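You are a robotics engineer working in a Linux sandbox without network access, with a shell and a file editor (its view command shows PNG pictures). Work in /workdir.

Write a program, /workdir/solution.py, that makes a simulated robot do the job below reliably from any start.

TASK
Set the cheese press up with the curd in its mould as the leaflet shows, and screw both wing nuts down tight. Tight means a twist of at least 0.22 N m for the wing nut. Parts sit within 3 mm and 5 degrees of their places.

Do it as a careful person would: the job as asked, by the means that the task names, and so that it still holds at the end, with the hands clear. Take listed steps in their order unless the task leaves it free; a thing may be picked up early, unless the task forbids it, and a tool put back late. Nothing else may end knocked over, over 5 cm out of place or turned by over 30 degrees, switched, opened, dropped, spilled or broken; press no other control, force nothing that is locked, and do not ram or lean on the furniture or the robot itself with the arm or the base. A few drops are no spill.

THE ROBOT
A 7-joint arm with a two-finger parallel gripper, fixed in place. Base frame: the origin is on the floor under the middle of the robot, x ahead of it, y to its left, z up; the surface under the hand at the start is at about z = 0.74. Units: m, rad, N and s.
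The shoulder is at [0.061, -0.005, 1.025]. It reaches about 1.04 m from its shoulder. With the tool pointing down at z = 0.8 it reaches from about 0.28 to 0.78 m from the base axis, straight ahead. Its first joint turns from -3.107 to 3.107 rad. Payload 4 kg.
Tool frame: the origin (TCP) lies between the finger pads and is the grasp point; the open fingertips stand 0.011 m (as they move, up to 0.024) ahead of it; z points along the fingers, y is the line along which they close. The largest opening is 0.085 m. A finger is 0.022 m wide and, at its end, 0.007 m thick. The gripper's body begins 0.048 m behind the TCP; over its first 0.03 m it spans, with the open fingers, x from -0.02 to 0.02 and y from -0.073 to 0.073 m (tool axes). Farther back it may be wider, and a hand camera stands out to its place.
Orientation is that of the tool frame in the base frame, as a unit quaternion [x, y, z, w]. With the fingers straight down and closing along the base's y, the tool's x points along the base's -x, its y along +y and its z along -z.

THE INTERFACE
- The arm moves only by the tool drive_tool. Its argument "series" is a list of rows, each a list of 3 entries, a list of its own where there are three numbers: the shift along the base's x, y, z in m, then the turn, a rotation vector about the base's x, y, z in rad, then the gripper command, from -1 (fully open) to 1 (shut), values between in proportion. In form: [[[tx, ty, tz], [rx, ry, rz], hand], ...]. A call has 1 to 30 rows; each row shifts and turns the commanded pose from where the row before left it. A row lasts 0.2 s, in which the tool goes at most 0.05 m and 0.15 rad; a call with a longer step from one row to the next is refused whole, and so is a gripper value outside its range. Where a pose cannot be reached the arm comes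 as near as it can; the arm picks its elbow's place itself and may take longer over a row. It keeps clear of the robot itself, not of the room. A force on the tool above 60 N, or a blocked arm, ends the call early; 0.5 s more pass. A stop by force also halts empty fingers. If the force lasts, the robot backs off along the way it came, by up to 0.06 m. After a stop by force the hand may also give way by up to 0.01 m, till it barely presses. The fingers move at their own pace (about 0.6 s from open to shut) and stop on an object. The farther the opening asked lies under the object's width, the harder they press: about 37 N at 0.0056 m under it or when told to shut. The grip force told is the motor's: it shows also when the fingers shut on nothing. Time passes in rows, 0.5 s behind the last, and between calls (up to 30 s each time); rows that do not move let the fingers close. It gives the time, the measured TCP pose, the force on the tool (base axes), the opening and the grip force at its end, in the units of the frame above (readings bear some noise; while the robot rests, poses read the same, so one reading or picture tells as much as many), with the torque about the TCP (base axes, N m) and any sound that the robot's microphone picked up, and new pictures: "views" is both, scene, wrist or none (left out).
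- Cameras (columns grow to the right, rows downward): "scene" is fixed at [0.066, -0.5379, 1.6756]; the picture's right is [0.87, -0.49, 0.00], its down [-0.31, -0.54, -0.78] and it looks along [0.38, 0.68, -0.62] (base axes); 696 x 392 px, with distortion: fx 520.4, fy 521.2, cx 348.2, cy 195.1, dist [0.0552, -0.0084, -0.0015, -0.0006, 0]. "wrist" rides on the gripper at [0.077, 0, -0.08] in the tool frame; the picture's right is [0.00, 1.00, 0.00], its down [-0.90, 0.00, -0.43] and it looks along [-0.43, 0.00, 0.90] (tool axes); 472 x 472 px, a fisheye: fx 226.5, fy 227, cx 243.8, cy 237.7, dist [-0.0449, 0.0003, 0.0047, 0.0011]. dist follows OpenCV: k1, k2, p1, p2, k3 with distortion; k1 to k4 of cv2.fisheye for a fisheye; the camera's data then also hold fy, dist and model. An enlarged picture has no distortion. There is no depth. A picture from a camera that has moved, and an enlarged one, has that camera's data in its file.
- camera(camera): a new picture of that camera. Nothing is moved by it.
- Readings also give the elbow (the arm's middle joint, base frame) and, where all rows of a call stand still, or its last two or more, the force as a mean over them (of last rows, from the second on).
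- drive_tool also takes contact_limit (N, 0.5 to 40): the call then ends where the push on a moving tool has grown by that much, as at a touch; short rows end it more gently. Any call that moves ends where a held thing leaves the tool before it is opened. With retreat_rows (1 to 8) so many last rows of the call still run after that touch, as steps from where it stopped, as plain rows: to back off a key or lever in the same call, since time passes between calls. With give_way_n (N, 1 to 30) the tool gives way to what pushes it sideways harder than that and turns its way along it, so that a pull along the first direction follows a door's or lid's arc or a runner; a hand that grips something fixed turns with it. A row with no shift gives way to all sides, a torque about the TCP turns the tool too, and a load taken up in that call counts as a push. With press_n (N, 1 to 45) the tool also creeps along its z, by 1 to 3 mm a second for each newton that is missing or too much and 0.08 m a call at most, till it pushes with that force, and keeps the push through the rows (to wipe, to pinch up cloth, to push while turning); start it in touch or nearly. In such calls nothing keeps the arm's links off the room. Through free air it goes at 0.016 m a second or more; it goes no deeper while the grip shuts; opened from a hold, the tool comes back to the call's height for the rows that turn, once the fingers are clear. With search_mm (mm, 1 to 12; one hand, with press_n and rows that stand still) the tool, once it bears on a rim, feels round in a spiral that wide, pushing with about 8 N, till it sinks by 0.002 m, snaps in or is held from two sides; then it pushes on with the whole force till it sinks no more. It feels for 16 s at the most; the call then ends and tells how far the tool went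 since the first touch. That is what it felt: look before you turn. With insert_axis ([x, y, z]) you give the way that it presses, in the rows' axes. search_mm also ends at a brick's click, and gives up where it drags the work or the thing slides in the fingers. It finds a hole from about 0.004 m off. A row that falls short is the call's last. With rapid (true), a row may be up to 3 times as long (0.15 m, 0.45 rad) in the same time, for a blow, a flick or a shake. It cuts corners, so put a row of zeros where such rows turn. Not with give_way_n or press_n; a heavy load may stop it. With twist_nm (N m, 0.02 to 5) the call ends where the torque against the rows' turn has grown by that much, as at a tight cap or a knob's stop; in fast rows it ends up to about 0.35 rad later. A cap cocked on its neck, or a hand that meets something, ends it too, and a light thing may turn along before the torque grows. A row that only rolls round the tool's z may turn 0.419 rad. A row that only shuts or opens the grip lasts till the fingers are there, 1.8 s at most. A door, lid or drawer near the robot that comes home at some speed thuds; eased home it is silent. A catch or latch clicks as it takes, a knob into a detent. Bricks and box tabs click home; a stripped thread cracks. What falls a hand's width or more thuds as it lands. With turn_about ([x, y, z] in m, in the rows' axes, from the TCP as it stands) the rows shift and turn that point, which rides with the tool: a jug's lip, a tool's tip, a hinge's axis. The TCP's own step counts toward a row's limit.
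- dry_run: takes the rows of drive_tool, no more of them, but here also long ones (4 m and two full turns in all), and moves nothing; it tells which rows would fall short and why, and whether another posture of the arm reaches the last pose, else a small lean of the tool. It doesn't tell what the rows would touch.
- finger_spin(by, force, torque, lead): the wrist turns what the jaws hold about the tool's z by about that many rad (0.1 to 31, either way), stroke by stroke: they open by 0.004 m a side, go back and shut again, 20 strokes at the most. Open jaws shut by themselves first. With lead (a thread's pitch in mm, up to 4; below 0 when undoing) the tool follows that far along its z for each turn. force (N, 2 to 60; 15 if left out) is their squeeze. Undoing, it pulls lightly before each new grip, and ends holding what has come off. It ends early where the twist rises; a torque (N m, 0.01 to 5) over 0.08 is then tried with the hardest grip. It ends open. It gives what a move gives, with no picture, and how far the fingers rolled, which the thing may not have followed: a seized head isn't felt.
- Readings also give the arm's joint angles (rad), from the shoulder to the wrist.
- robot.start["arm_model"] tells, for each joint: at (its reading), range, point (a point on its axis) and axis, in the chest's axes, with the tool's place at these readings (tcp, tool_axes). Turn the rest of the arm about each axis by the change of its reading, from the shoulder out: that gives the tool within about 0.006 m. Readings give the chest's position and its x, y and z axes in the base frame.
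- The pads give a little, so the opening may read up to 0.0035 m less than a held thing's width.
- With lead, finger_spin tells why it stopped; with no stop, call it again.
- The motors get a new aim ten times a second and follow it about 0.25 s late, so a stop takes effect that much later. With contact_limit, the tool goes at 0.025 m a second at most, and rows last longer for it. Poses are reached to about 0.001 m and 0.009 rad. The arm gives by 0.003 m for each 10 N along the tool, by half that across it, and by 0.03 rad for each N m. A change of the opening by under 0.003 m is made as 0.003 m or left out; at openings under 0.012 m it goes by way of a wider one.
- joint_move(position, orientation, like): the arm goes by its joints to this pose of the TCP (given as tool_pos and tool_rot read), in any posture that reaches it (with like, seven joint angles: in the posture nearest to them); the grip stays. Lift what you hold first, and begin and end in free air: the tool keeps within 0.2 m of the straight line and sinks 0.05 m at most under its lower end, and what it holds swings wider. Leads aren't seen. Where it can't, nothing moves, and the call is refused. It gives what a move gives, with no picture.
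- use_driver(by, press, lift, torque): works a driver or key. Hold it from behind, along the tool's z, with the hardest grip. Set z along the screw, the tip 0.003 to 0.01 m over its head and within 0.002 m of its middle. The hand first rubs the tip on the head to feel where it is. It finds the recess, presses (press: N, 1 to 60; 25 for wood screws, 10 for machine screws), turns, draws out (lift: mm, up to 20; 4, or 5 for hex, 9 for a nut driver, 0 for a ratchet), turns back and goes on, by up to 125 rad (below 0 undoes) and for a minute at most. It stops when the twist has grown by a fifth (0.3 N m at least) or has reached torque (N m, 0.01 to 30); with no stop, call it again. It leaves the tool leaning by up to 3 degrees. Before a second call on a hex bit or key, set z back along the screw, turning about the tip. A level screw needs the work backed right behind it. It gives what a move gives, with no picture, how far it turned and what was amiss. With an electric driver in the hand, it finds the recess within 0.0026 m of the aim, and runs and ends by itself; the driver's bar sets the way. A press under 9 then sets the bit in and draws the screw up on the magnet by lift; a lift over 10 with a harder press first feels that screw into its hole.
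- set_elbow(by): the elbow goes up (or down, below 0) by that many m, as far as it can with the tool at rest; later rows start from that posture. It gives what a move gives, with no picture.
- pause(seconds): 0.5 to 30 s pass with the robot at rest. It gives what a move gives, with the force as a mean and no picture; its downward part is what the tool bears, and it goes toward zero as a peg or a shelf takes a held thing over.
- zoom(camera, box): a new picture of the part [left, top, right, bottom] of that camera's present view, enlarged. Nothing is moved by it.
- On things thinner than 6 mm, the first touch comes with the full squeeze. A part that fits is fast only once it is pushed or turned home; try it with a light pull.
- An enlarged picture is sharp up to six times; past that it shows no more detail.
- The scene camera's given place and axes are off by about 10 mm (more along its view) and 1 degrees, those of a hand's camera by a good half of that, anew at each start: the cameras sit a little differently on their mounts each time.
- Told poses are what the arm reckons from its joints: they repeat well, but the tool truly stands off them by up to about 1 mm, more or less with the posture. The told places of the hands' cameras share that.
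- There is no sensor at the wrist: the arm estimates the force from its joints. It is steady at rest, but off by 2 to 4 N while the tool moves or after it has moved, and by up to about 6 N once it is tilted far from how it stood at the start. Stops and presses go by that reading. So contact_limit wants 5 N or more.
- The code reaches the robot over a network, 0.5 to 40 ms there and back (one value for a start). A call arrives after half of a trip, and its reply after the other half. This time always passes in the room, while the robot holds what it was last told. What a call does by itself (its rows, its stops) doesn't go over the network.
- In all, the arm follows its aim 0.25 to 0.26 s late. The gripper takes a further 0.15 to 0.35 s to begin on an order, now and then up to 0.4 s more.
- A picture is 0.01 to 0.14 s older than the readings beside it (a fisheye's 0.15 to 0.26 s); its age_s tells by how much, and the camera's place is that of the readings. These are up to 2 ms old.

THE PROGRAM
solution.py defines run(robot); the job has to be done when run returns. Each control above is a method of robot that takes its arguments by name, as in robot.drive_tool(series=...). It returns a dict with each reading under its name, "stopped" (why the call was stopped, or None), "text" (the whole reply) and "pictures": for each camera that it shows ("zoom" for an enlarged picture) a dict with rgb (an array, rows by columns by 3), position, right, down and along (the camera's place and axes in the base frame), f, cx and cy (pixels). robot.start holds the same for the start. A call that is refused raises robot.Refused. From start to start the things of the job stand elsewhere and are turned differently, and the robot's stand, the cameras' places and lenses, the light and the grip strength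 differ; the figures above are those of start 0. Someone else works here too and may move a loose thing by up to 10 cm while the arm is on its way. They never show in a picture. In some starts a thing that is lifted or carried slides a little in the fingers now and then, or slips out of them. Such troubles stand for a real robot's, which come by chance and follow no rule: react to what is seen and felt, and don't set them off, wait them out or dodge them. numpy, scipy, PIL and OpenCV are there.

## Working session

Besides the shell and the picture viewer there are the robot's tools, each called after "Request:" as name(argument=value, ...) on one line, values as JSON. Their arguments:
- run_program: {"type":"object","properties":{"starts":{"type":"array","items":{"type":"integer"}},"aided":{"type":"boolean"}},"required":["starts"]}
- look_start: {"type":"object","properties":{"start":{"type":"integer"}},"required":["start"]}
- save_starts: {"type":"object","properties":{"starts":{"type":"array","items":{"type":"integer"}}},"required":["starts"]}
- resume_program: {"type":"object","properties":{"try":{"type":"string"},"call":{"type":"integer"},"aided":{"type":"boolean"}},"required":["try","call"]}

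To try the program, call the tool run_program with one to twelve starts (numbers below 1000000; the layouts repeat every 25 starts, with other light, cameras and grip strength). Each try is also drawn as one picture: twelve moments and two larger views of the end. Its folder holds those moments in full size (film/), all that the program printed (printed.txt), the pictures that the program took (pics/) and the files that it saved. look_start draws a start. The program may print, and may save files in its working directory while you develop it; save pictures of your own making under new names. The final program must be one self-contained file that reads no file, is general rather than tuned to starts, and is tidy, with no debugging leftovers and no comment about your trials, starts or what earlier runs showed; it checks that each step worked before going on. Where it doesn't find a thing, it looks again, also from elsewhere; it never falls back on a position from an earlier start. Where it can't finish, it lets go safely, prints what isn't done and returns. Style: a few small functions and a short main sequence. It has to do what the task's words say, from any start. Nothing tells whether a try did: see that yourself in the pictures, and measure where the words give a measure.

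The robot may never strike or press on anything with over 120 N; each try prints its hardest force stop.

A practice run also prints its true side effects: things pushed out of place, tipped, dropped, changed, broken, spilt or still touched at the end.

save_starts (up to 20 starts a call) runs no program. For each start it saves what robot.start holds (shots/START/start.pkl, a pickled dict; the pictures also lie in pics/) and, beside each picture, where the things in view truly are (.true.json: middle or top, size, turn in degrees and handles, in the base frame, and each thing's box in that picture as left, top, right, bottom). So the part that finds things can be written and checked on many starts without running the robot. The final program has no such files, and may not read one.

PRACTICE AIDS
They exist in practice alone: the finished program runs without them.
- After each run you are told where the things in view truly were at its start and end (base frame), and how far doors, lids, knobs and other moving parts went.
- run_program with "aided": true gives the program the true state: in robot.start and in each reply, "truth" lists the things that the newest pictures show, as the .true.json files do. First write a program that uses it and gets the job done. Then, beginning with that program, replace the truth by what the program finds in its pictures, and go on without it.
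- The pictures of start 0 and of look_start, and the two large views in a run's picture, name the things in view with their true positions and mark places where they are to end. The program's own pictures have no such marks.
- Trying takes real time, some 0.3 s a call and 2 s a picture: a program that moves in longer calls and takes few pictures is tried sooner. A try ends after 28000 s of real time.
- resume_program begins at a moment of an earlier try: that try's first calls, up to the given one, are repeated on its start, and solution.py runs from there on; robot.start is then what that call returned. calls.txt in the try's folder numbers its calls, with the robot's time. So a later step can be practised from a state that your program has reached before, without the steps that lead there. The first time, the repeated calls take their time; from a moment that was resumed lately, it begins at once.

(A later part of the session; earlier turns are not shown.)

```bash
cd /workdir && ls && wc -l src/*.py && cat mk.sh && cat L.sh && ./L.sh 045 | head -150
```

```text
L.sh
__pycache__
cal0.npy
chaos.py
core0.py
data
dev.py
dims.py
dims2.py
dims3.py
e40.py
e41.py
e42.py
e43.py
e44.py
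e45.py
e46.py
e47.py
e48.py
e49.py
e50.py
e51.py
ed.py
exp.py
fing.py
lay.py
lib.py
lst.py
mk.sh
mkc.sh
mont.py
ov.py
ov2.py
pics
room.py
runs
rz.py
shots
show.py
slips.py
sol_next.py
solution.py
src
src_037
src_038
src_039b
src_043
start0
state.py
stats.py
t1.py
t10.py
t11.py
t12.py
t13.py
t14.py
t15.py
t16.py
t17.py
t18.py
t19.py
t2.py
t20.py
t21.py
t22.py
t23.py
t24.py
t25.py
t3.py
t30.py
t31.py
t32.py
t33.py
t34.py
t35.py
t36.py
t37.py
t38.py
t39.py
t4.py
t40.py
t41.py
t42.py
t43.py
t5.py
t6.py
t7.py
t8.py
t9.py
vis0.py
x.pkl
x_probe.py
x_state.py
  107 src/a_base.py
   94 src/b_arm.py
  148 src/c_shapes.py
   86 src/d_view.py
  114 src/e_fit.py
  377 src/f_find.py
  167 src/g_plan.py
  623 src/h_cell.py
 1716 total
#!/bin/sh
cd /workdir; cat src/[a-y]_*.py dev.py $1 > solution.py; python3 -m py_compile solution.py
#!/bin/sh
# L.sh run-prefix : short digest of logs
for r in /workdir/runs/$1*; do echo "== $(basename $r) calls $(wc -l < $r/calls.txt)"; grep '!!\|STOP\|CHAOS\|RELAY\|FOUND\|ran down\|SEARCH\|follow \|Traceback\|Error\|regroup' $r/log.txt | grep -v 'changed by as much\|torque grew\|^ *[0-9] regroup\|it sank\|held thing left\|ran down True' | sed 's/drive_tool stopped in//; s/; the commanded pose[^[]*//; s/SEARCH.*/SEARCH/; s/ran down \(True\|False\).*/ran down \1/' | cut -c1-${W:-170}; done
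== 045_start102 calls 846
149 CHAOS curd d 175 h 209
156 !! check_hold the curd has left the fingers -0.01  [([0.41, 0.395, 0.764], 91)]
177 FOUND curd odd base 0.57 curd 0.22 fallen 0.85 (37 s) [411.3 412.8 764.6] err [-0.3 -1.1  0.3] tilt 91/91
177   RELAY [54.6 52.6 74. ] up 1.0
233 FOUND curd odd base 0.54 curd 0.45 fallen 0.86 (37 s) [412.8 421.9 764.4] err [-0.2  1.1 -0.5] tilt 93/91
233   RELAY [54.6 52.6 74. ] up 1.0
290 FOUND curd usual base 0.55 curd 0.95 [548.1 528.  740.5] err [-0.2  0.6  0.5] tilt 1/0
448 CHAOS bar d 126 h 207
455 !! check_hold the bar has left the fingers 0.30  [([0.496, 0.443, 0.755], 90)]
476 FOUND bar odd base 0.51 bar 0.32 fallen 0.82 (194 s) [491.  452.  755.1] err [-0.8  1.1 -0. ] tilt 91/90
476   RELAY [35. 32. 74.] up 1.0
518 FOUND bar usual base 0.53 bar 0.91 [336.  322.6 739.9] err [-1.   0.6 -0.1] tilt 0/0
627   RELAY [54.6 52.6 74.9] up 0.0
== 045_start108 calls 695
147 CHAOS curd d 193 h 200
154 !! check_hold the curd has left the fingers 0.16  [([0.533, 0.603, 0.759], 0)]
176 FOUND curd usual base 0.57 curd 0.95 [532.7 604.1 740.8] err [-0.5  0.7  0.8] tilt 2/0
308 CHAOS bar d 168 h 139
315 !! check_hold the bar has left the fingers 0.29  [([0.463, 0.426, 0.749], 0)]
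337 FOUND bar usual base 0.56 bar 0.90 [462.7 426.7 739.8] err [-0.3  0.7 -0.2] tilt 0/0
356 !! check_hold the bar has left the fingers 0.06  [([0.406, 0.354, 0.749], 0)]
378 FOUND bar usual base 0.57 bar 0.90 [405.6 354.9 740.2] err [-0.4  0.9  0.2] tilt 0/0
== 045_start110 calls 740
163 CHAOS curd d 184 h 205
170 !! check_hold the curd has left the fingers 0.03  [([0.447, 0.358, 0.764], 91)]
193 FOUND curd odd base 0.52 curd 0.00 fallen 0.84 (39 s) [454.9 375.9 764. ] err [ 0.1  0.5 -0. ] tilt 90/91
193   RELAY [59.1 49.  74. ] up 1.0
251 FOUND curd usual base 0.53 curd 0.93 [595.1 490.2 740.2] err [ 0.7 -0.2  0.1] tilt 2/180
385 CHAOS bar d 133 h 188
392 !! check_hold the bar has left the fingers 0.19  [([0.422, 0.258, 0.749], 0)]
414 FOUND bar usual base 0.48 bar 0.83 [422.4 257.7 739.5] err [ 0.4 -0.3 -0.5] tilt 0/0
489 !! sight the washer is not where it was 0.73 washer 0.00 washer 0.00 [([0.46, 0.01, 0.744], 0), ([0.538, 0.198, 0.877], 0)]
510 FOUND washer usual base 0.32 washer 0.88 [460.6  10.  739.9] err [ 0.6 -0.  -0.1] tilt 0/0
== 045_start112 calls 735
151 CHAOS curd d 31 h 228
158 !! check_hold the curd has left the fingers 0.24  [([0.491, 0.155, 0.764], 91)]
180 FOUND curd odd base 0.56 curd 0.45 fallen 0.73 (32 s) [510.1 148.  765.1] err [ 1.4 -0.1  0.1] tilt 93/91
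180   RELAY [49.2 61.4 74. ] up 1.0
238 FOUND curd usual base 0.58 curd 0.92 [481.9 612.7 740.5] err [1.8 1.2 0.5] tilt 1/0
376 CHAOS bar d 71 h 208
383 !! check_hold the bar has left the fingers 0.09  [([0.442, 0.26, 0.749], 0)]
404 FOUND bar usual base 0.54 bar 0.88 [442.5 260.4 740.3] err [0.5 0.4 0.3] tilt 0/0
530 FOUND nut usual base 0.41 nut 0.68 fallen 0.69 (65 s) [474.6 108.9 748.8] err [1.4 0.9 0.8] tilt 90/90
```

```bash
cd /workdir && cat src/a_base.py src/b_arm.py src/c_shapes.py
```

```text
"""Sets the cheese press up as its leaflet shows and screws both wing nuts down tight.

Poses are 4 x 4 matrices in the base frame. A part's own frame has its origin under its middle
and its z along its axis. Units: m, rad, N.
"""
from collections import namedtuple
from copy import copy

import cv2
import numpy as np
from scipy import fft, ndimage
from scipy.spatial import ConvexHull
from scipy.spatial.distance import cdist
from scipy.spatial.transform import Rotation

TABLE = 0.74
SHOULDER = np.array([0.06, 0.0, 1.025])
UPPER_ARM, FOREARM, HAND_LENGTH = 0.421, 0.314, 0.31
WIDEST = 0.085
X, Y, Z = np.eye(3)
ALL_ROUND = np.radians(np.arange(0, 360, 15))
NOWHERE = np.zeros((0, 3))
inverse = np.linalg.inv


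class Trouble(Exception):
    """A step could not be done."""


class Missed(Trouble):
    """A part is not where it should be; the step can be tried again."""


# ---------------------------------------------------------------- geometry

def frame(place=(0, 0, 0), turn=(0, 0, 0)):
    pose = np.eye(4)
    pose[:3, :3] = Rotation.from_rotvec(turn).as_matrix()
    pose[:3, 3] = place
    return pose


def apply(pose, points):
    return np.asarray(points) @ pose[:3, :3].T + pose[:3, 3]


def shifted(pose, by):
    return frame(by) @ pose


def nudged(pose, changes, axes=np.eye(3)):
    """The pose after a shift and a turn about its own origin, both given in those axes."""
    return frame(pose[:3, 3] + axes @ changes[:3], axes @ changes[3:6]) @ frame(-pose[:3, 3]) @ pose


def turn_of(pose):
    return Rotation.from_matrix(pose[:3, :3]).as_rotvec()


def wrap(angle):
    return (angle + np.pi) % (2 * np.pi) - np.pi


def heading(angle):
    return np.array([np.cos(angle), np.sin(angle), 0.0])


def bearing(point):
    """The direction in which the point lies from the shoulder."""
    return np.arctan2(point[1] - SHOULDER[1], point[0] - SHOULDER[0])


def swing(start, end):
    """The shortest turn that takes one direction to another."""
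    axis = np.cross(start, end)
    size = np.linalg.norm(axis)
    return axis / max(size, 1e-9) * np.arctan2(size, np.dot(start, end))


def hand_pose(place, yaw, lean=(0, 0, 0)):
    """Fingers down with the camera toward yaw, then leant by a rotation vector."""
    return frame(place, lean) @ frame(turn=yaw * Z) @ frame(turn=np.pi * X)


def lean_toward(direction, angle):
    return np.cross(-Z, heading(direction)) * angle


def lean_and_yaw(pose):
    lean = swing(-Z, pose[:3, 2])
    side = frame(turn=-lean)[:3, :3] @ pose[:3, 0]
    return lean, np.arctan2(side[1], side[0])


def fingertip(opening):
    """How far the fingertips stand ahead of the TCP; the fingers swing on links."""
    return np.sqrt(0.0572 ** 2 - (opening / 2 - 0.006) ** 2) - 0.0329


def least(choices):
    """The choice whose first entry, its price, is lowest."""
    return min(choices, key=lambda choice: choice[0])


def ranked(matches):
    """The matches by their first entry, the score, from the best down."""
    return sorted(matches, key=lambda match: -match[0])


# ---------------------------------------------------------------- the arm

def route(start, goal, step=0.04, long_way=False):
    """Poses along a straight line to the goal, turning the short or the long way round."""
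    (lean0, yaw0), (lean1, yaw1) = lean_and_yaw(start), lean_and_yaw(goal)
    shift, turn = (goal - start)[:3, 3], wrap(yaw1 - yaw0)
    turn -= long_way * np.copysign(2 * np.pi, turn)
    rows = max(np.linalg.norm(shift) / step, (abs(turn) + np.linalg.norm(lean1 - lean0)) / 0.125)
    return [hand_pose(start[:3, 3] + t * shift, yaw0 + t * turn, lean0 + t * (lean1 - lean0))
            for t in np.linspace(0, 1, int(rows) + 2)[1:]]


def wrist_of(pose):
    return pose[:3, 3] - HAND_LENGTH * pose[:3, 2] - SHOULDER


def pulled_in(pose):
    """The pose, brought as much nearer to the robot as the arm's length asks for."""
    wrist = wrist_of(pose)
    excess = np.hypot(*wrist[:2]) - np.sqrt(0.722 ** 2 - wrist[2] ** 2)
    return shifted(pose, -max(0.0, excess) * heading(np.arctan2(wrist[1], wrist[0])))


def strain(pose):
    """How near the arm, with its elbow up, comes to its limits at this pose; 0 is at ease."""
    wrist = wrist_of(pose)
    stretch, out = np.linalg.norm(wrist), heading(np.arctan2(wrist[1], wrist[0]))
    drop = np.arccos(np.clip((FOREARM ** 2 + stretch ** 2 - UPPER_ARM ** 2) / (2 * FOREARM * stretch), -1, 1))
    slope = np.arcsin(wrist[2] / stretch) - drop
    forearm = np.cos(slope) * out + np.sin(slope) * Z
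    hinge = swing(forearm, pose[:3, 2])
    bend = np.linalg.norm(hinge)
    twist = np.arccos(np.clip(hinge @ np.cross(Z, out) / (bend + 1e-9), -1, 1))
    roll = np.arctan2(pose[:3, 0] @ hinge, pose[:3, 0] @ np.cross(pose[:3, 2], hinge))
    excess = [(stretch - 0.7) / 0.015, (stretch - 0.726) / 0.001, (0.33 - stretch) / 0.02,
              (0.5 - bend) / 0.2, (bend - 1.75) / 0.1, (twist - 2.0) / 0.3, (abs(roll) - 2.2) / 0.25]
    return (np.maximum(excess, 0) ** 2).sum()


class Arm:
    """Drives the tool and keeps track of the pose and the opening that were asked for."""

    def __init__(self, robot):
        self.robot = robot
        self.reading = robot.start
        self.aim = self.pose
        self.opening = WIDEST

    @property
    def pose(self):
        return frame(self.reading["tool_pos"], Rotation.from_quat(self.reading["tool_rot"]).as_rotvec())

    def follow(self, poses, **limits):
        """Runs through the poses; returns why it ended early, or None."""
        hand = float(np.clip(1 - 2 * self.opening / WIDEST, -1, 1))
        for first in range(0, len(poses), 30):
            rows = []
            for pose in poses[first:first + 30]:
                rows.append([list((pose - self.aim)[:3, 3]), list(turn_of(pose @ inverse(self.aim))), hand])
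                self.aim = pose
            self.reading = self.robot.drive_tool(series=rows, **limits)
            why = self.reading["stopped"] or ("out of reach" if "out of reach" in self.reading["text"] else None)
            if why:
                self.aim = self.pose
                return why
            lag = np.r_[(self.pose - self.aim)[:3, 3], turn_of(self.pose @ inverse(self.aim))]
            self.aim = nudged(self.aim, 0.3 * lag)
        return None

    def move(self, goal, step=0.04, **limits):
        return self.follow(route(self.aim, goal, step), **limits)

    def jump(self, goal):
        """Goes by the joints to a pose in free air, with the elbow up; returns whether it could."""
        direction = bearing(goal[:3, 3])
        like = [direction, 0.4, 0, 1.5, 0, 1.1, wrap(lean_and_yaw(goal)[1] - direction)]
        try:
            self.reading = self.robot.joint_move(position=list(goal[:3, 3]), like=like,
                                                 orientation=list(Rotation.from_matrix(goal[:3, :3]).as_quat()))
        except self.robot.Refused:
            return False
        self.aim = self.pose
        return True

    def grip(self, opening):
        self.opening = opening
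        self.follow([self.aim])
        return self.reading["width"]

    def rest(self, seconds=0.5):
        self.reading = self.robot.pause(seconds=seconds)
        return self.reading


# ---------------------------------------------------------------- shapes

def segment(start, end):
    """Points along a straight edge, each with the edge's direction."""
    way = np.subtract(end, start)
    count = int(np.clip(np.linalg.norm(way) / 0.002, 3, 30))
    return np.c_[start + np.outer((np.arange(count) + 0.5) / count, way), np.tile(way / np.linalg.norm(way), (count, 1))]


def circle(radius, height, x=0.0):
    angles = np.linspace(0, 2 * np.pi, int(np.clip(radius * 3200, 20, 80)), endpoint=False)
    cos, sin = np.cos(angles), np.sin(angles)
    return np.c_[x + radius * cos, radius * sin, np.full(len(cos), height), -sin, cos, 0 * cos]


class Tube:
    """An upright cylinder, hollow where it has a bore, and wider at the top by its flare."""

    def __init__(self, radius, low, high, bore=0.0, x=0.0, flare=0.0):
        self.radius, self.low, self.high, self.bore, self.x, self.flare = radius, low, high, bore, x, flare

    def distance(self, points):
        up = points[..., 2]
        out = np.hypot(points[..., 0] - self.x, points[..., 1]) - self.flare * (up - self.low) / (self.high - self.low)
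        wall = np.maximum(out - self.radius, self.bore - out) if self.bore else out - self.radius
        return np.maximum(wall, np.maximum(self.low - up, up - self.high))

    def edges(self, eye):
        """Its rims, and its two flanks as seen from the eye."""
        rims = [circle(radius + more, height, self.x) for radius in (self.radius, self.bore) if radius
                for height, more in ((self.low, 0), (self.high, self.flare))]
        toward = np.arctan2(eye[1], eye[0] - self.x)
        aside = np.arccos(self.radius / max(self.radius, np.hypot(eye[1], eye[0] - self.x)))
        feet = [self.x * X + self.radius * heading(toward + side * aside) for side in (-1, 1) if not self.flare]
        return np.vstack(rims + [segment(foot + self.low * Z, foot + self.high * Z) for foot in feet])


class Hoop:
    """A level ring of round section: a rolled rim."""

    def __init__(self, radius, height, section):
        self.radius, self.height, self.section = radius, height, section

    def distance(self, points):
        return np.hypot(np.hypot(points[..., 0], points[..., 1]) - self.radius, points[..., 2] - self.height) - self.section

    def edges(self, eye):
        core = circle(self.radius, self.height)
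        aside = np.cross(core[:, 3:], eye - core[:, :3])
        aside = np.c_[self.section * aside / np.linalg.norm(aside, axis=1, keepdims=True), 0 * aside]
        return np.vstack([core - aside, core + aside])


class Prism:
    """A convex outline, drawn out between two levels of a frame of its own."""

    def __init__(self, outline, low, high, pose=np.eye(4)):
        self.rings = [apply(pose, np.c_[outline, np.full(len(outline), level)]) for level in (low, high)]
        self.faces = np.unique(ConvexHull(np.vstack(self.rings)).equations.round(6), axis=0)

    def distance(self, points):
        return (points @ self.faces[:, :3].T + self.faces[:, 3]).max(axis=-1)

    def edges(self, eye):
        sides = [segment(ring[k - 1], ring[k]) for ring in self.rings for k in range(len(ring))]
        return np.vstack(sides + [segment(*ends) for ends in zip(*self.rings)])


class Placed:
    """A solid that stands at a pose within a larger shape."""

    def __init__(self, solid, pose):
        self.solid, self.pose, self.back = solid, pose, inverse(pose)

    def distance(self, points):
        return self.solid.distance(apply(self.back, points))

    def edges(self, eye):
        edges = self.solid.edges(apply(self.back, eye))
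        return np.c_[apply(self.pose, edges[:, :3]), edges[:, 3:] @ self.pose[:3, :3].T]


def block(xs, ys, zs):
    return Prism([(xs[0], ys[0]), (xs[1], ys[0]), (xs[1], ys[1]), (xs[0], ys[1])], *zs)


def distance(shape, pose, points):
    """How far the points lie outside a shape that stands at that pose."""
    local = apply(inverse(pose), points)
    return np.min([solid.distance(local) for solid in shape], axis=0)


def points_on(solid):
    return np.vstack([solid.edges(eye)[:, :3] for eye in (X, Y)])[::2]


def corners_of(prisms):
    return np.vstack([ring for prism in prisms for ring in prism.rings])


def over_the_table(pose, points):
    """How high the lowest of these points stands at that pose."""
    return apply(pose, points)[:, 2].min() - TABLE


def hand_shape(opening, shorter=0.0):
    half, tip = opening / 2, fingertip(opening)
    fingers = [solid for side in (-1, 1) for solid in (
        block((-0.011, 0.011), (side * half, side * (half + 0.007)), (tip - 0.038, tip - shorter)),
        block((-0.007, 0.007), (side * half, side * (half + 0.015)), (tip - 0.038, tip - 0.009)),
        Prism([(side * (half + 0.003), tip - 0.038), (side * (half + 0.024), tip - 0.038), (side * 0.073, -0.06),
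               (side * 0.06, -0.085), (side * 0.005, -0.085)], -0.017, 0.017, frame(turn=np.ones(3) * 2 * np.pi / 3 ** 1.5)))]
    return fingers + [block((-0.038, 0.038), (-0.04, 0.04), (-0.085, -0.06))]


def pad_sides(opening):
    """The light side of each finger pad, which faces the hand camera."""
    half, tip = opening / 2, fingertip(opening)
    return [block((0.0108, 0.011), (side * (half + 0.00155), side * (half + 0.0066)), (tip - 0.0378, tip - 0.004)) for side in (-1, 1)]


WRIST = [block((-0.043, 0.043), (-0.046, 0.046), (-0.25, -0.08)),
         block((-0.06, 0.06), (-0.06, 0.06), (-0.37, -0.25)),
         block((0.04, 0.106), (-0.019, 0.019), (-0.12, -0.071)),
         block((-0.066, -0.035), (-0.023, 0.023), (-0.13, -0.085)),
         block((0.03, 0.081), (-0.049, 0.049), (-0.186, -0.14))]

POST_X, POST_TOP = 0.072, 0.152
WING = np.array([(0.0087, 0.0035), (0.0207, 0.0095), (0.0207, 0.022), (0.0125, 0.023), (0.008, 0.012)])
SHAPES = {
    "base": [block((-0.0947, 0.0947), (-0.0617, 0.0617), (0.003, 0.022)), Tube(0.038, 0.022, 0.025, bore=0.0351)]
    + [Tube(radius, low, high, x=x) for x in (-POST_X, POST_X)
       for radius, low, high in ((0.009, 0.022, 0.026), (0.0069, 0.026, 0.115), (0.0036, 0.115, POST_TOP))],
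    "dish": [Hoop(0.053, 0.0203, 0.0017), Hoop(0.0315, 0.0076, 0.0016), Tube(0.046, 0.0045, 0.0073),
             Tube(0.0465, 0.004, 0.02, bore=0.0445, flare=0.0075)],
    "mould": [Hoop(0.0278, 0.061, 0.001), Tube(0.0285, 0, 0.061, bore=0.0269)],
    "curd": [Tube(0.0244, 0.001, 0.037)],
    "follower": [Tube(0.0251, 0, 0.012), Tube(0.009, 0.012, 0.035), Tube(0.0076, 0.035, 0.0363)],
    "pusher": [Tube(0.0197, 0, 0.036)],
    "bar": [block((-0.092, 0.092), (-0.015, 0.015), (0, 0.018))] + [Tube(0.0047, 0, 0.018, x=x) for x in (-POST_X, POST_X)],
    "washer": [Tube(0.0129, 0, 0.008, bore=0.0047)],
    "nut": [Tube(0.00875, 0, 0.012, bore=0.004)]
    + [Prism(WING * (side, 1), -0.002, 0.002, frame(turn=np.pi / 2 * X)) for side in (-1, 1)],
    "board": [Tube(0.043, 0, 0.008)],
}
PUSHER_IN_DETAIL = [Tube(0.0197, 0, 0.026, bore=0.0103), Tube(0.0197, 0.026, 0.036)]
```

```bash
cd /workdir && cat src/d_view.py src/e_fit.py src/g_plan.py
```

```text
# ---------------------------------------------------------------- pictures

FAINT = 0.02
BOOST = np.array([[-1, 2, -1], [1, 0, -1], [1, 1, 1]]).T / np.sqrt([6, 2, 3]) * [3, 1.5, 0.9]
TONES = np.float32([[-1, 1, 0], [2, 0, 1], [-1, -1, 0]])


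def sample(image, pixels):
    if not pixels.size:
        return np.zeros(pixels.shape[:-1] + image.shape[2:])
    flat = np.clip(pixels, -9, 9999).astype(np.float32).reshape(-1, pixels.shape[-2], 2)
    return cv2.remap(image, flat, None, cv2.INTER_LINEAR).reshape(pixels.shape[:-1] + image.shape[2:])


def lens_of(picture):
    return np.array([[picture["f"], 0, picture["cx"]], [0, picture["fy"], picture["cy"]], [0, 0, 1]]), np.array(picture["dist"])


def told_camera(picture):
    axes = np.array([picture["right"], picture["down"], picture["along"]]).T
    return frame(picture["position"], Rotation.from_matrix(axes).as_rotvec())


class View:
    """An enlarged picture of the hand camera, with the hand's pose and opening at that moment."""

    def __init__(self, picture, offset, tool, opening):
        self.told, self.tool, self.opening = told_camera(picture), tool, opening
        self.camera = self.told @ offset
        self.focal, self.centre = picture["f"], np.array([picture["cx"], picture["cy"]])
        colour = cv2.GaussianBlur(picture["rgb"].astype(np.float32), (0, 0), 0.9) + 25
        self.tone, self.level = np.log(colour) @ TONES, cv2.GaussianBlur(colour, (0, 0), 3)
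        self.slopes = [cv2.Sobel(colour, -1, *order, scale=1 / 8) for order in ((1, 0), (0, 1))]
        self.clear = np.pad(np.ones(np.subtract(self.tone.shape[:2], 2), np.float32), 1)
        for solid in hand_shape(opening, shorter=0.0045):
            outline = cv2.convexHull(self.pixels(apply(self.tool, corners_of([solid]))).astype(np.int32))
            cv2.fillConvexPoly(self.clear, outline, 0)
        self.clear = cv2.erode(self.clear, np.ones((7, 7)))
        self.raw = picture

    def pixels(self, points):
        rays = (points - self.camera[:3, 3]) @ self.camera[:3, :3]
        return self.focal * rays[..., :2] / np.maximum(rays[..., 2:], 0.005) + self.centre

    def shows(self, points):
        return sample(self.clear, self.pixels(points)) > 0.99

    def contrast(self, pixels, across, offsets=0):
        """How fast the colour changes in those directions, at or beside those pixels."""
        slope = sum(sample(self.slopes[k], pixels + offsets) * across[..., k:k + 1] for k in (0, 1))
        return np.linalg.norm(slope / (sample(self.level, pixels) + 1e-6) @ BOOST, axis=-1)


class Eye:
    """The hand camera, with its offset from where it is told to be once that is measured."""

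    def __init__(self, robot, arm):
        self.robot, self.arm = robot, arm
        self.lens = robot.start["pictures"]["wrist"]
        self.mount, self.offset = inverse(arm.pose) @ told_camera(self.lens), np.eye(4)

    def whole(self):
        self.arm.rest()
        return self.robot.camera(camera="wrist")["pictures"]["wrist"]

    def zoom(self, middle, half):
        """An enlarged picture of a square that is given by the slopes of its rays."""
        corners = np.clip(middle + half * np.array([[-1, -1], [1, -1], [1, 1], [-1, 1]]), -2, 2)
        u, v = cv2.fisheye.distortPoints(corners[None].astype(float), *lens_of(self.lens))[0].T
        box = np.clip([max(u[0], u[3]), max(v[0], v[1]), min(u[1], u[2]), min(v[2], v[3])], 0, len(self.lens["rgb"]) - 1)
        self.arm.rest()
        picture = self.robot.zoom(camera="wrist", box=[int(edge) for edge in box])["pictures"]["zoom"]
        return View(picture, self.offset, self.arm.pose, self.arm.reading["width"])

    def look(self, point, radius):
        """An enlarged picture of a ball of that radius round the point."""
        ray = apply(inverse(self.arm.pose @ self.mount @ self.offset), point)
        return self.zoom(ray[:2] / ray[2], max(0.15, radius * np.linalg.norm(ray) / ray[2] ** 2))

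    def look_at_fingers(self, opening):
        self.arm.grip(opening)
        view = self.look(self.arm.pose[:3, 3], opening / 2 + 0.02)
        view.clear[3:-3, 3:-3] = 1
        return view


# ---------------------------------------------------------------- fitting shapes to pictures

def sight_lines(points, eye, length):
    ways = (eye - points) / np.linalg.norm(eye - points, axis=1, keepdims=True)
    return points[:, None] + ways[:, None] * np.r_[0.001:0.02:0.0015, 0.02:length:0.003][:, None]


def own_edges(shape, pose, eye):
    """The shape's edge points, in its own frame, that it does not itself hide from the eye."""
    eye = apply(inverse(pose), eye)
    edges = np.vstack([solid.edges(eye) for solid in shape])
    return edges[distance(shape, np.eye(4), sight_lines(edges[:, :3], eye, 0.13)).min(axis=1) > -0.0002]


def in_sight(points, view, others):
    """Which of the points are in the picture, behind neither the hand nor the other parts."""
    seen = view.shows(points)
    for other in others:
        lines = sight_lines(points[seen], view.camera[:3, 3], max(0.13, other.place[2] + other.size - TABLE))
        if cdist([other.place], lines.reshape(-1, 3)).min(initial=1) < other.size + 0.01:
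            seen[seen] = distance(other.shape, other.pose, lines).min(axis=1) > -0.0002
    return seen


def visible_edges(shape, pose, view, others=()):
    edges = own_edges(shape, pose, view.camera[:3, 3])
    return edges[in_sight(apply(pose, edges[:, :3]), view, others)]


def drawn(edges, pose, view):
    """Where edge points fall in the picture, the directions across them, and their pixels to the metre."""
    points = apply(pose, edges[:, :3])
    pixels = view.pixels(points)
    along = view.pixels(apply(pose, edges[:, :3] + 1e-4 * edges[:, 3:])) - pixels
    across = along[:, ::-1] * [1, -1] / (np.linalg.norm(along, axis=1, keepdims=True) + 1e-9)
    return pixels, across, view.focal / apply(inverse(view.camera), points)[:, 2]


def nearest_edges(edges, pose, view, reach):
    """For each edge point: the picture's edge next to it, the direction across, and how much it counts."""
    pixels, across, scale = drawn(edges, pose, view)
    steps = np.linspace(-2.5, 2.5, 51)
    spans = across * np.maximum(reach * scale, 1.0)[:, None]
    profile = view.contrast(pixels[:, None], across[:, None], spans[:, None] * steps[:, None])
    profile = np.sqrt(ndimage.gaussian_filter1d(profile ** 2, 4, axis=1))
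    left, middle, right = profile[:, :-2], profile[:, 1:-1], profile[:, 2:]
    merit = middle * np.exp(-steps[1:-1] ** 2) * (middle > left) * (middle >= right)
    best = np.arange(len(edges)), merit.argmax(axis=1)
    fine = 0.05 * (left[best] - right[best]) / np.minimum(left[best] - 2 * middle[best] + right[best], -1e-9)
    found = pixels + spans * (steps[1:-1][best[1]] + np.clip(fine, -0.05, 0.05))[:, None]
    return found, across / np.linalg.norm(spans, axis=1, keepdims=True), merit[best] / (merit[best] + FAINT)


def adjust(scene, spread, reaches, others=()):
    """Finds the small changes, each of about its spread, that lay drawn edges on those seen.

    scene(changes) gives a shape, its pose and the view for each picture; it may also move the views' cameras.
    """
    spread = np.asarray(spread, float)
    changes = np.zeros(len(spread))
    for reach in reaches:
        edges = [visible_edges(*shown, others) for shown in scene(changes * spread)]

        def pixels(trial):
            return np.vstack([view.pixels(apply(pose, some[:, :3])) for (_, pose, view), some in zip(scene(trial * spread), edges)])

        for _ in range(4):
            slopes, now = np.array([pixels(changes + step) for step in 0.01 * np.eye(len(spread))]), pixels(changes)
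            seen = [nearest_edges(some, pose, view, reach) for (_, pose, view), some in zip(scene(changes * spread), edges)]
            found, across, weight = (np.concatenate(column) for column in zip(*seen))
            gaps, slopes = ((found - now) * across).sum(axis=1), ((slopes - now) / 0.01 * across).sum(axis=2)
            weight = weight / (1 + (gaps / 0.6) ** 2)
            changes += np.linalg.solve(slopes * weight @ slopes.T + np.eye(len(spread)), slopes @ (weight * gaps) - changes)
    return changes * spread


def fitted(shape, guess, views, spread, reaches, others=(), axes=np.eye(3)):
    """The pose near the guess at which the shape's edges lie on those seen."""
    def scene(changes):
        pose = nudged(guess, changes, axes)
        return [(shape, pose, view) for view in views]

    return nudged(guess, adjust(scene, spread, reaches, others), axes)


def outline_marks(shape, pose, views, others):
    """How well the pictures show an edge at each edge point, up to 1, and how much outline the point stands for."""
    marks, shares = [], []
    for view in views:
        pixels, across, scale = drawn(visible_edges(shape, pose, view, others), pose, view)
        crossing, running = view.contrast(pixels, across) ** 2, view.contrast(pixels, across[:, ::-1] * [1, -1]) ** 2
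        marks.extend((crossing - running) / (crossing + running + FAINT ** 2))
        shares.extend(1 / np.exp(-(cdist(pixels, pixels) / (0.0015 * scale)) ** 2).sum(axis=0))
    return np.array(marks), np.array(shares)


def agreement(shape, pose, views, others=()):
    """How well the shape's edges show in the pictures, from 0 to 1."""
    marks, shares = outline_marks(shape, pose, views, others)
    return marks @ shares / max(shares.sum(), 20)


def outline_shown(shape, pose, views, others, doubt=0.0):
    """How much of the pictures' outlines the shape explains; edges of it that do not show count against it."""
    marks, shares = outline_marks(shape, pose, views, others)
    return (marks - 0.2 - doubt) @ shares


def best_fit(shape, guesses, views, spread, reach, others=(), axes=np.eye(3)):
    """Fits the shape from each guess, and keeps the pose that explains most outline, less that guess's doubt."""
    fits = [(doubt, fitted(shape, guess, views, spread, np.geomspace(reach, 0.0005, 4), others, axes)) for doubt, guess in guesses]
    return max(fits, key=lambda fit: outline_shown(shape, fit[1], views, others, fit[0]))[1]


# ---------------------------------------------------------------- planning

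# A grip: the width between the fingers, the opening asked to hold it, the openings to take it and to let it
# go, and how high the fingertips stay over the part's underside.
Grip = namedtuple("Grip", "width tight wide free height")
GRIPS = {
    "dish": Grip(0.004, 0.0, 0.03, 0.02, None),
    "mould": Grip(0.057, 0.052, 0.077, 0.07, 0.038),
    "curd": Grip(0.047, 0.0445, 0.07, 0.06, 0.024),
    "follower": Grip(0.018, 0.01, 0.04, 0.026, 0.016),
    "pusher": Grip(0.04, 0.032, 0.06, 0.052, 0.02),
    "bar": Grip(0.03, 0.022, 0.05, 0.042, 0.003),
    "washer": Grip(0.025, 0.017, 0.045, 0.036, 0.0015),
    "nut": Grip(0.0414, 0.033, 0.06, 0.054, 0.0015),
    "disc": Grip(0.0502, 0.043, 0.07, 0.062, None),
    "boss": Grip(0.0175, 0.01, 0.035, 0.028, None),
    "edge": Grip(0.018, 0.01, 0.04, 0.026, None),
}
# Where a fallen part can be taken from any side: the grip, its height on the part's axis and its turn about that.
RESCUES = {
    "mould": [("mould", 0.031, 0)],
    "curd": [("curd", 0.019, 0)],
    "follower": [("disc", 0.006, 0), ("follower", 0.027, 0)],
    "pusher": [("pusher", 0.018, 0)],
    "washer": [("washer", 0.004, 0)],
    "nut": [("nut", 0.016, np.pi / 2), ("boss", 0.006, 0)],
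}
OVERHEAD = 0.99
CRASH = 30


def pitched_grasp(width, height, pitch):
    """The hand astride the z axis, closing along y and leant about it, with its lowest corner at that height."""
    tips = np.array([0.012 * np.sin(pitch), 0, height + 0.011 * abs(np.sin(pitch))])
    return hand_pose(tips, 0, lean_toward(0, pitch)) @ frame(-fingertip(width) * Z)


def spins_of(name, pose):
    """The turns of a part about its own axis that make no difference at this pose."""
    return [0, np.pi] if name == "bar" or (name == "nut" and pose[2, 2] < 0.7) else ALL_ROUND


def on_the_table(pose):
    return pose[2, 3] < TABLE + 0.015


def grasps(name, pose, seat):
    """The hand's poses in the part's frame, each with a price and a grip.

    A lying nut that is to be stood up is gripped so that the camera will then be on top of the hand.
    """
    grip = GRIPS[name]
    if name == "dish":
        rim = frame([0, 0.0525, 0.022], -0.45 * X) @ frame(0.011 * Z)
        return [(0, rim @ hand_pose(0 * Z, yaw), grip) for yaw in (0, np.pi)]
    pitches, frames = [0, 8, 16, 24, 32, 40, -10, -20], [np.eye(4)]
    if name == "nut" and pose[2, 2] > 0.7:
        frames = [frame(0.008 * Z, np.pi / 2 * Z)]
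    elif name == "nut":
        frames = [inverse(ON_ITS_SIDE) @ frame(-0.0157 * Y, yaw * Z) for yaw in (-np.pi / 2, np.pi / 2)]
        if seat[2, 2] > 0.7:
            pitches, frames = [0, -12, -24, -36], frames[:1]
    upright = [(4 * pitch ** 2 - 2 * min(pitch, 0) * (name != "nut"), own @ pitched_grasp(grip.width, grip.height, pitch), grip)
               for pitch in np.radians(pitches) for own in frames]
    rolls = (-0.17, 0.17, -0.3, 0.3) if name == "bar" else ()
    return upright + [(price + 3 + 50 * roll ** 2, frame(0.015 * abs(roll) * Z, roll * X) @ grasp, grip)
                      for roll in rolls for price, grasp, _ in upright[:3]]


def rescue_grasps(name):
    """Grasps from all sides, with the fingertips more or less far past the part's axis; the bar's are across its thickness."""
    if name == "bar":
        return [(0, frame(0.009 * Z, side * np.pi / 2 * X) @ pitched_grasp(0.018, -0.004, pitch), GRIPS["edge"])
                for side in (-1, 1) for pitch in (0, 0.35)]
    return [(5 - 400 * depth, hand_pose(height * Z, turn, lean_toward(turn, pitch)) @ frame((depth - fingertip(GRIPS[grip].width)) * Z),
             GRIPS[grip]) for grip, height, turn in RESCUES.get(name, []) for depth in (0.009, 0.005, 0.002) for pitch in wrap(ALL_ROUND)]


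def eased(pose, points):
    """The hand's pose, leaning no more than the table has room for, and so low that these points of it just touch."""
    if abs(pose[2, 1]) > 0.7:
        lean, yaw = lean_and_yaw(pose)
        lean *= 0.8 / np.linalg.norm(lean)
    else:
        yaw = np.arctan2(pose[0, 1], -pose[1, 1])
        lean = lean_toward(yaw, np.clip(np.arctan2(pose[:3, 2] @ heading(yaw), -pose[2, 2]), -0.45, 0.95))
    pose = hand_pose(pose[:3, 3], yaw, lean)
    return shifted(pose, -over_the_table(pose, points) * Z)


def squared(part, hold):
    """How a part sits in the hand once the pads have pressed its sides flat and brought it to their middle."""
    if part.name == "dish":
        return hold
    axis = hold[:3, 2]
    hold = frame(0.015 * Z, swing(axis, axis * (Y if abs(axis[1]) > 0.7 else X + Z))) @ frame(-0.015 * Z) @ hold
    return shifted(hold, -apply(hold, part.middle)[1] * Y)


def backed_off(pose, by=0.03):
    return pose @ frame(-by * Z)


def overhead(pose):
    return pulled_in(shifted(pose, max(0.0, OVERHEAD - pose[2, 3]) * Z))


class Clutter:
    """The points round a place that the hand has to keep clear of, the poses at which it has failed, and litter."""

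    def __init__(self, room, parts, place, barred=(), litter=NOWHERE):
        self.barred, self.litter = barred, litter
        clouds = [room] + [cloud for part in parts for cloud in part.clouds()]
        clouds = [cloud[np.linalg.norm(cloud - place, axis=1) < 0.42] for cloud in clouds]
        clouds = [np.vstack([clouds[0], 9 * Z])] + [cloud for cloud in clouds[1:] if len(cloud)]
        self.points, self.starts = np.vstack(clouds), np.cumsum([0] + [len(cloud) for cloud in clouds[:-1]])

    def gaps(self, shape, pose):
        """The gap to each solid, to the room (less a margin for its rough measure) and to the table."""
        gaps = np.minimum.reduceat(distance(shape, pose, self.points), self.starts)
        return np.r_[gaps[0] - 0.012, gaps[1:], over_the_table(pose, corners_of(WRIST)) - 0.005]

    def price(self, shape, pose):
        gaps = self.gaps(shape, pose)
        failures = sum(np.linalg.norm(pose - failed) < 0.4 for failed in self.barred)
        trodden = min(6, 0.15 * (distance(shape, pose, self.litter) < 0.008).sum()) if len(self.litter) else 0
        return ((np.maximum(0.016 - gaps, 0) / 0.008) ** 2).sum() + CRASH * (gaps < 0.001).sum() + 15 * failures + trodden


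def best_pose(poses, clutter, opening):
    """The pose that is easiest to reach and has most room, after its price."""
    shape, best = hand_shape(opening) + WRIST, (np.inf, 0)
    prices = [strain(pose) + strain(shifted(pose, 0.05 * Z)) / 4 for pose in poses]
    for index in np.argsort(prices):
        if prices[index] < best[0]:
            crowding = max(clutter.price(shape, pose) for pose in (poses[index], backed_off(poses[index])))
            best = min(best, (prices[index] + crowding, index))
    return best[0], poses[best[1]]


def skimming(poses, points, press, floor):
    """The poses, set as low as these points of the hand allow: over the floor, and over the press where they pass it."""
    heights = []
    for pose in poses:
        x, y, z = apply(inverse(press) @ pose, points).T
        heights.append(pose[2, 3] + (np.where((abs(x) < 0.115) & (abs(y) < 0.08), 0.18, floor) - z).max())
    return [shifted(pose, (height - pose[2, 3]) * Z) for pose, height in zip(poses, ndimage.maximum_filter1d(heights, 3))]


def flight(start, goal, shape, room, detours, settle=list):
    """Poses from start to goal, at the heights that settle gives them; the hand turns where there is most room."""
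    here, there = start[:3, 3], goal[:3, 3]
    clutter, best = Clutter(room, [], (here + there) / 2), (np.inf, None)
    for via in [(here + there) / 2, here, there] + detours:
        before, after = shifted(start, via - here), shifted(goal, via - there)
        for long_way in (False, True):
            poses = [start] + route(start, before) + route(before, after, long_way=long_way) + route(after, goal)
            poses = [pulled_in(pose) for pose in settle(poses)]
            price = 0.1 * sum(pose[2, 3] - TABLE for pose in poses) + max(map(strain, poses))
            if price < best[0]:
                price += max(clutter.price(shape, pose) for pose in poses[::3])
                best = least([best, (price, poses)])
    if max(clutter.gaps(shape, pose)[0] < -0.012 for pose in best[1][4:] + best[1][-1:]):
        raise Missed("there is no free way for the hand")
    return best[1]
```

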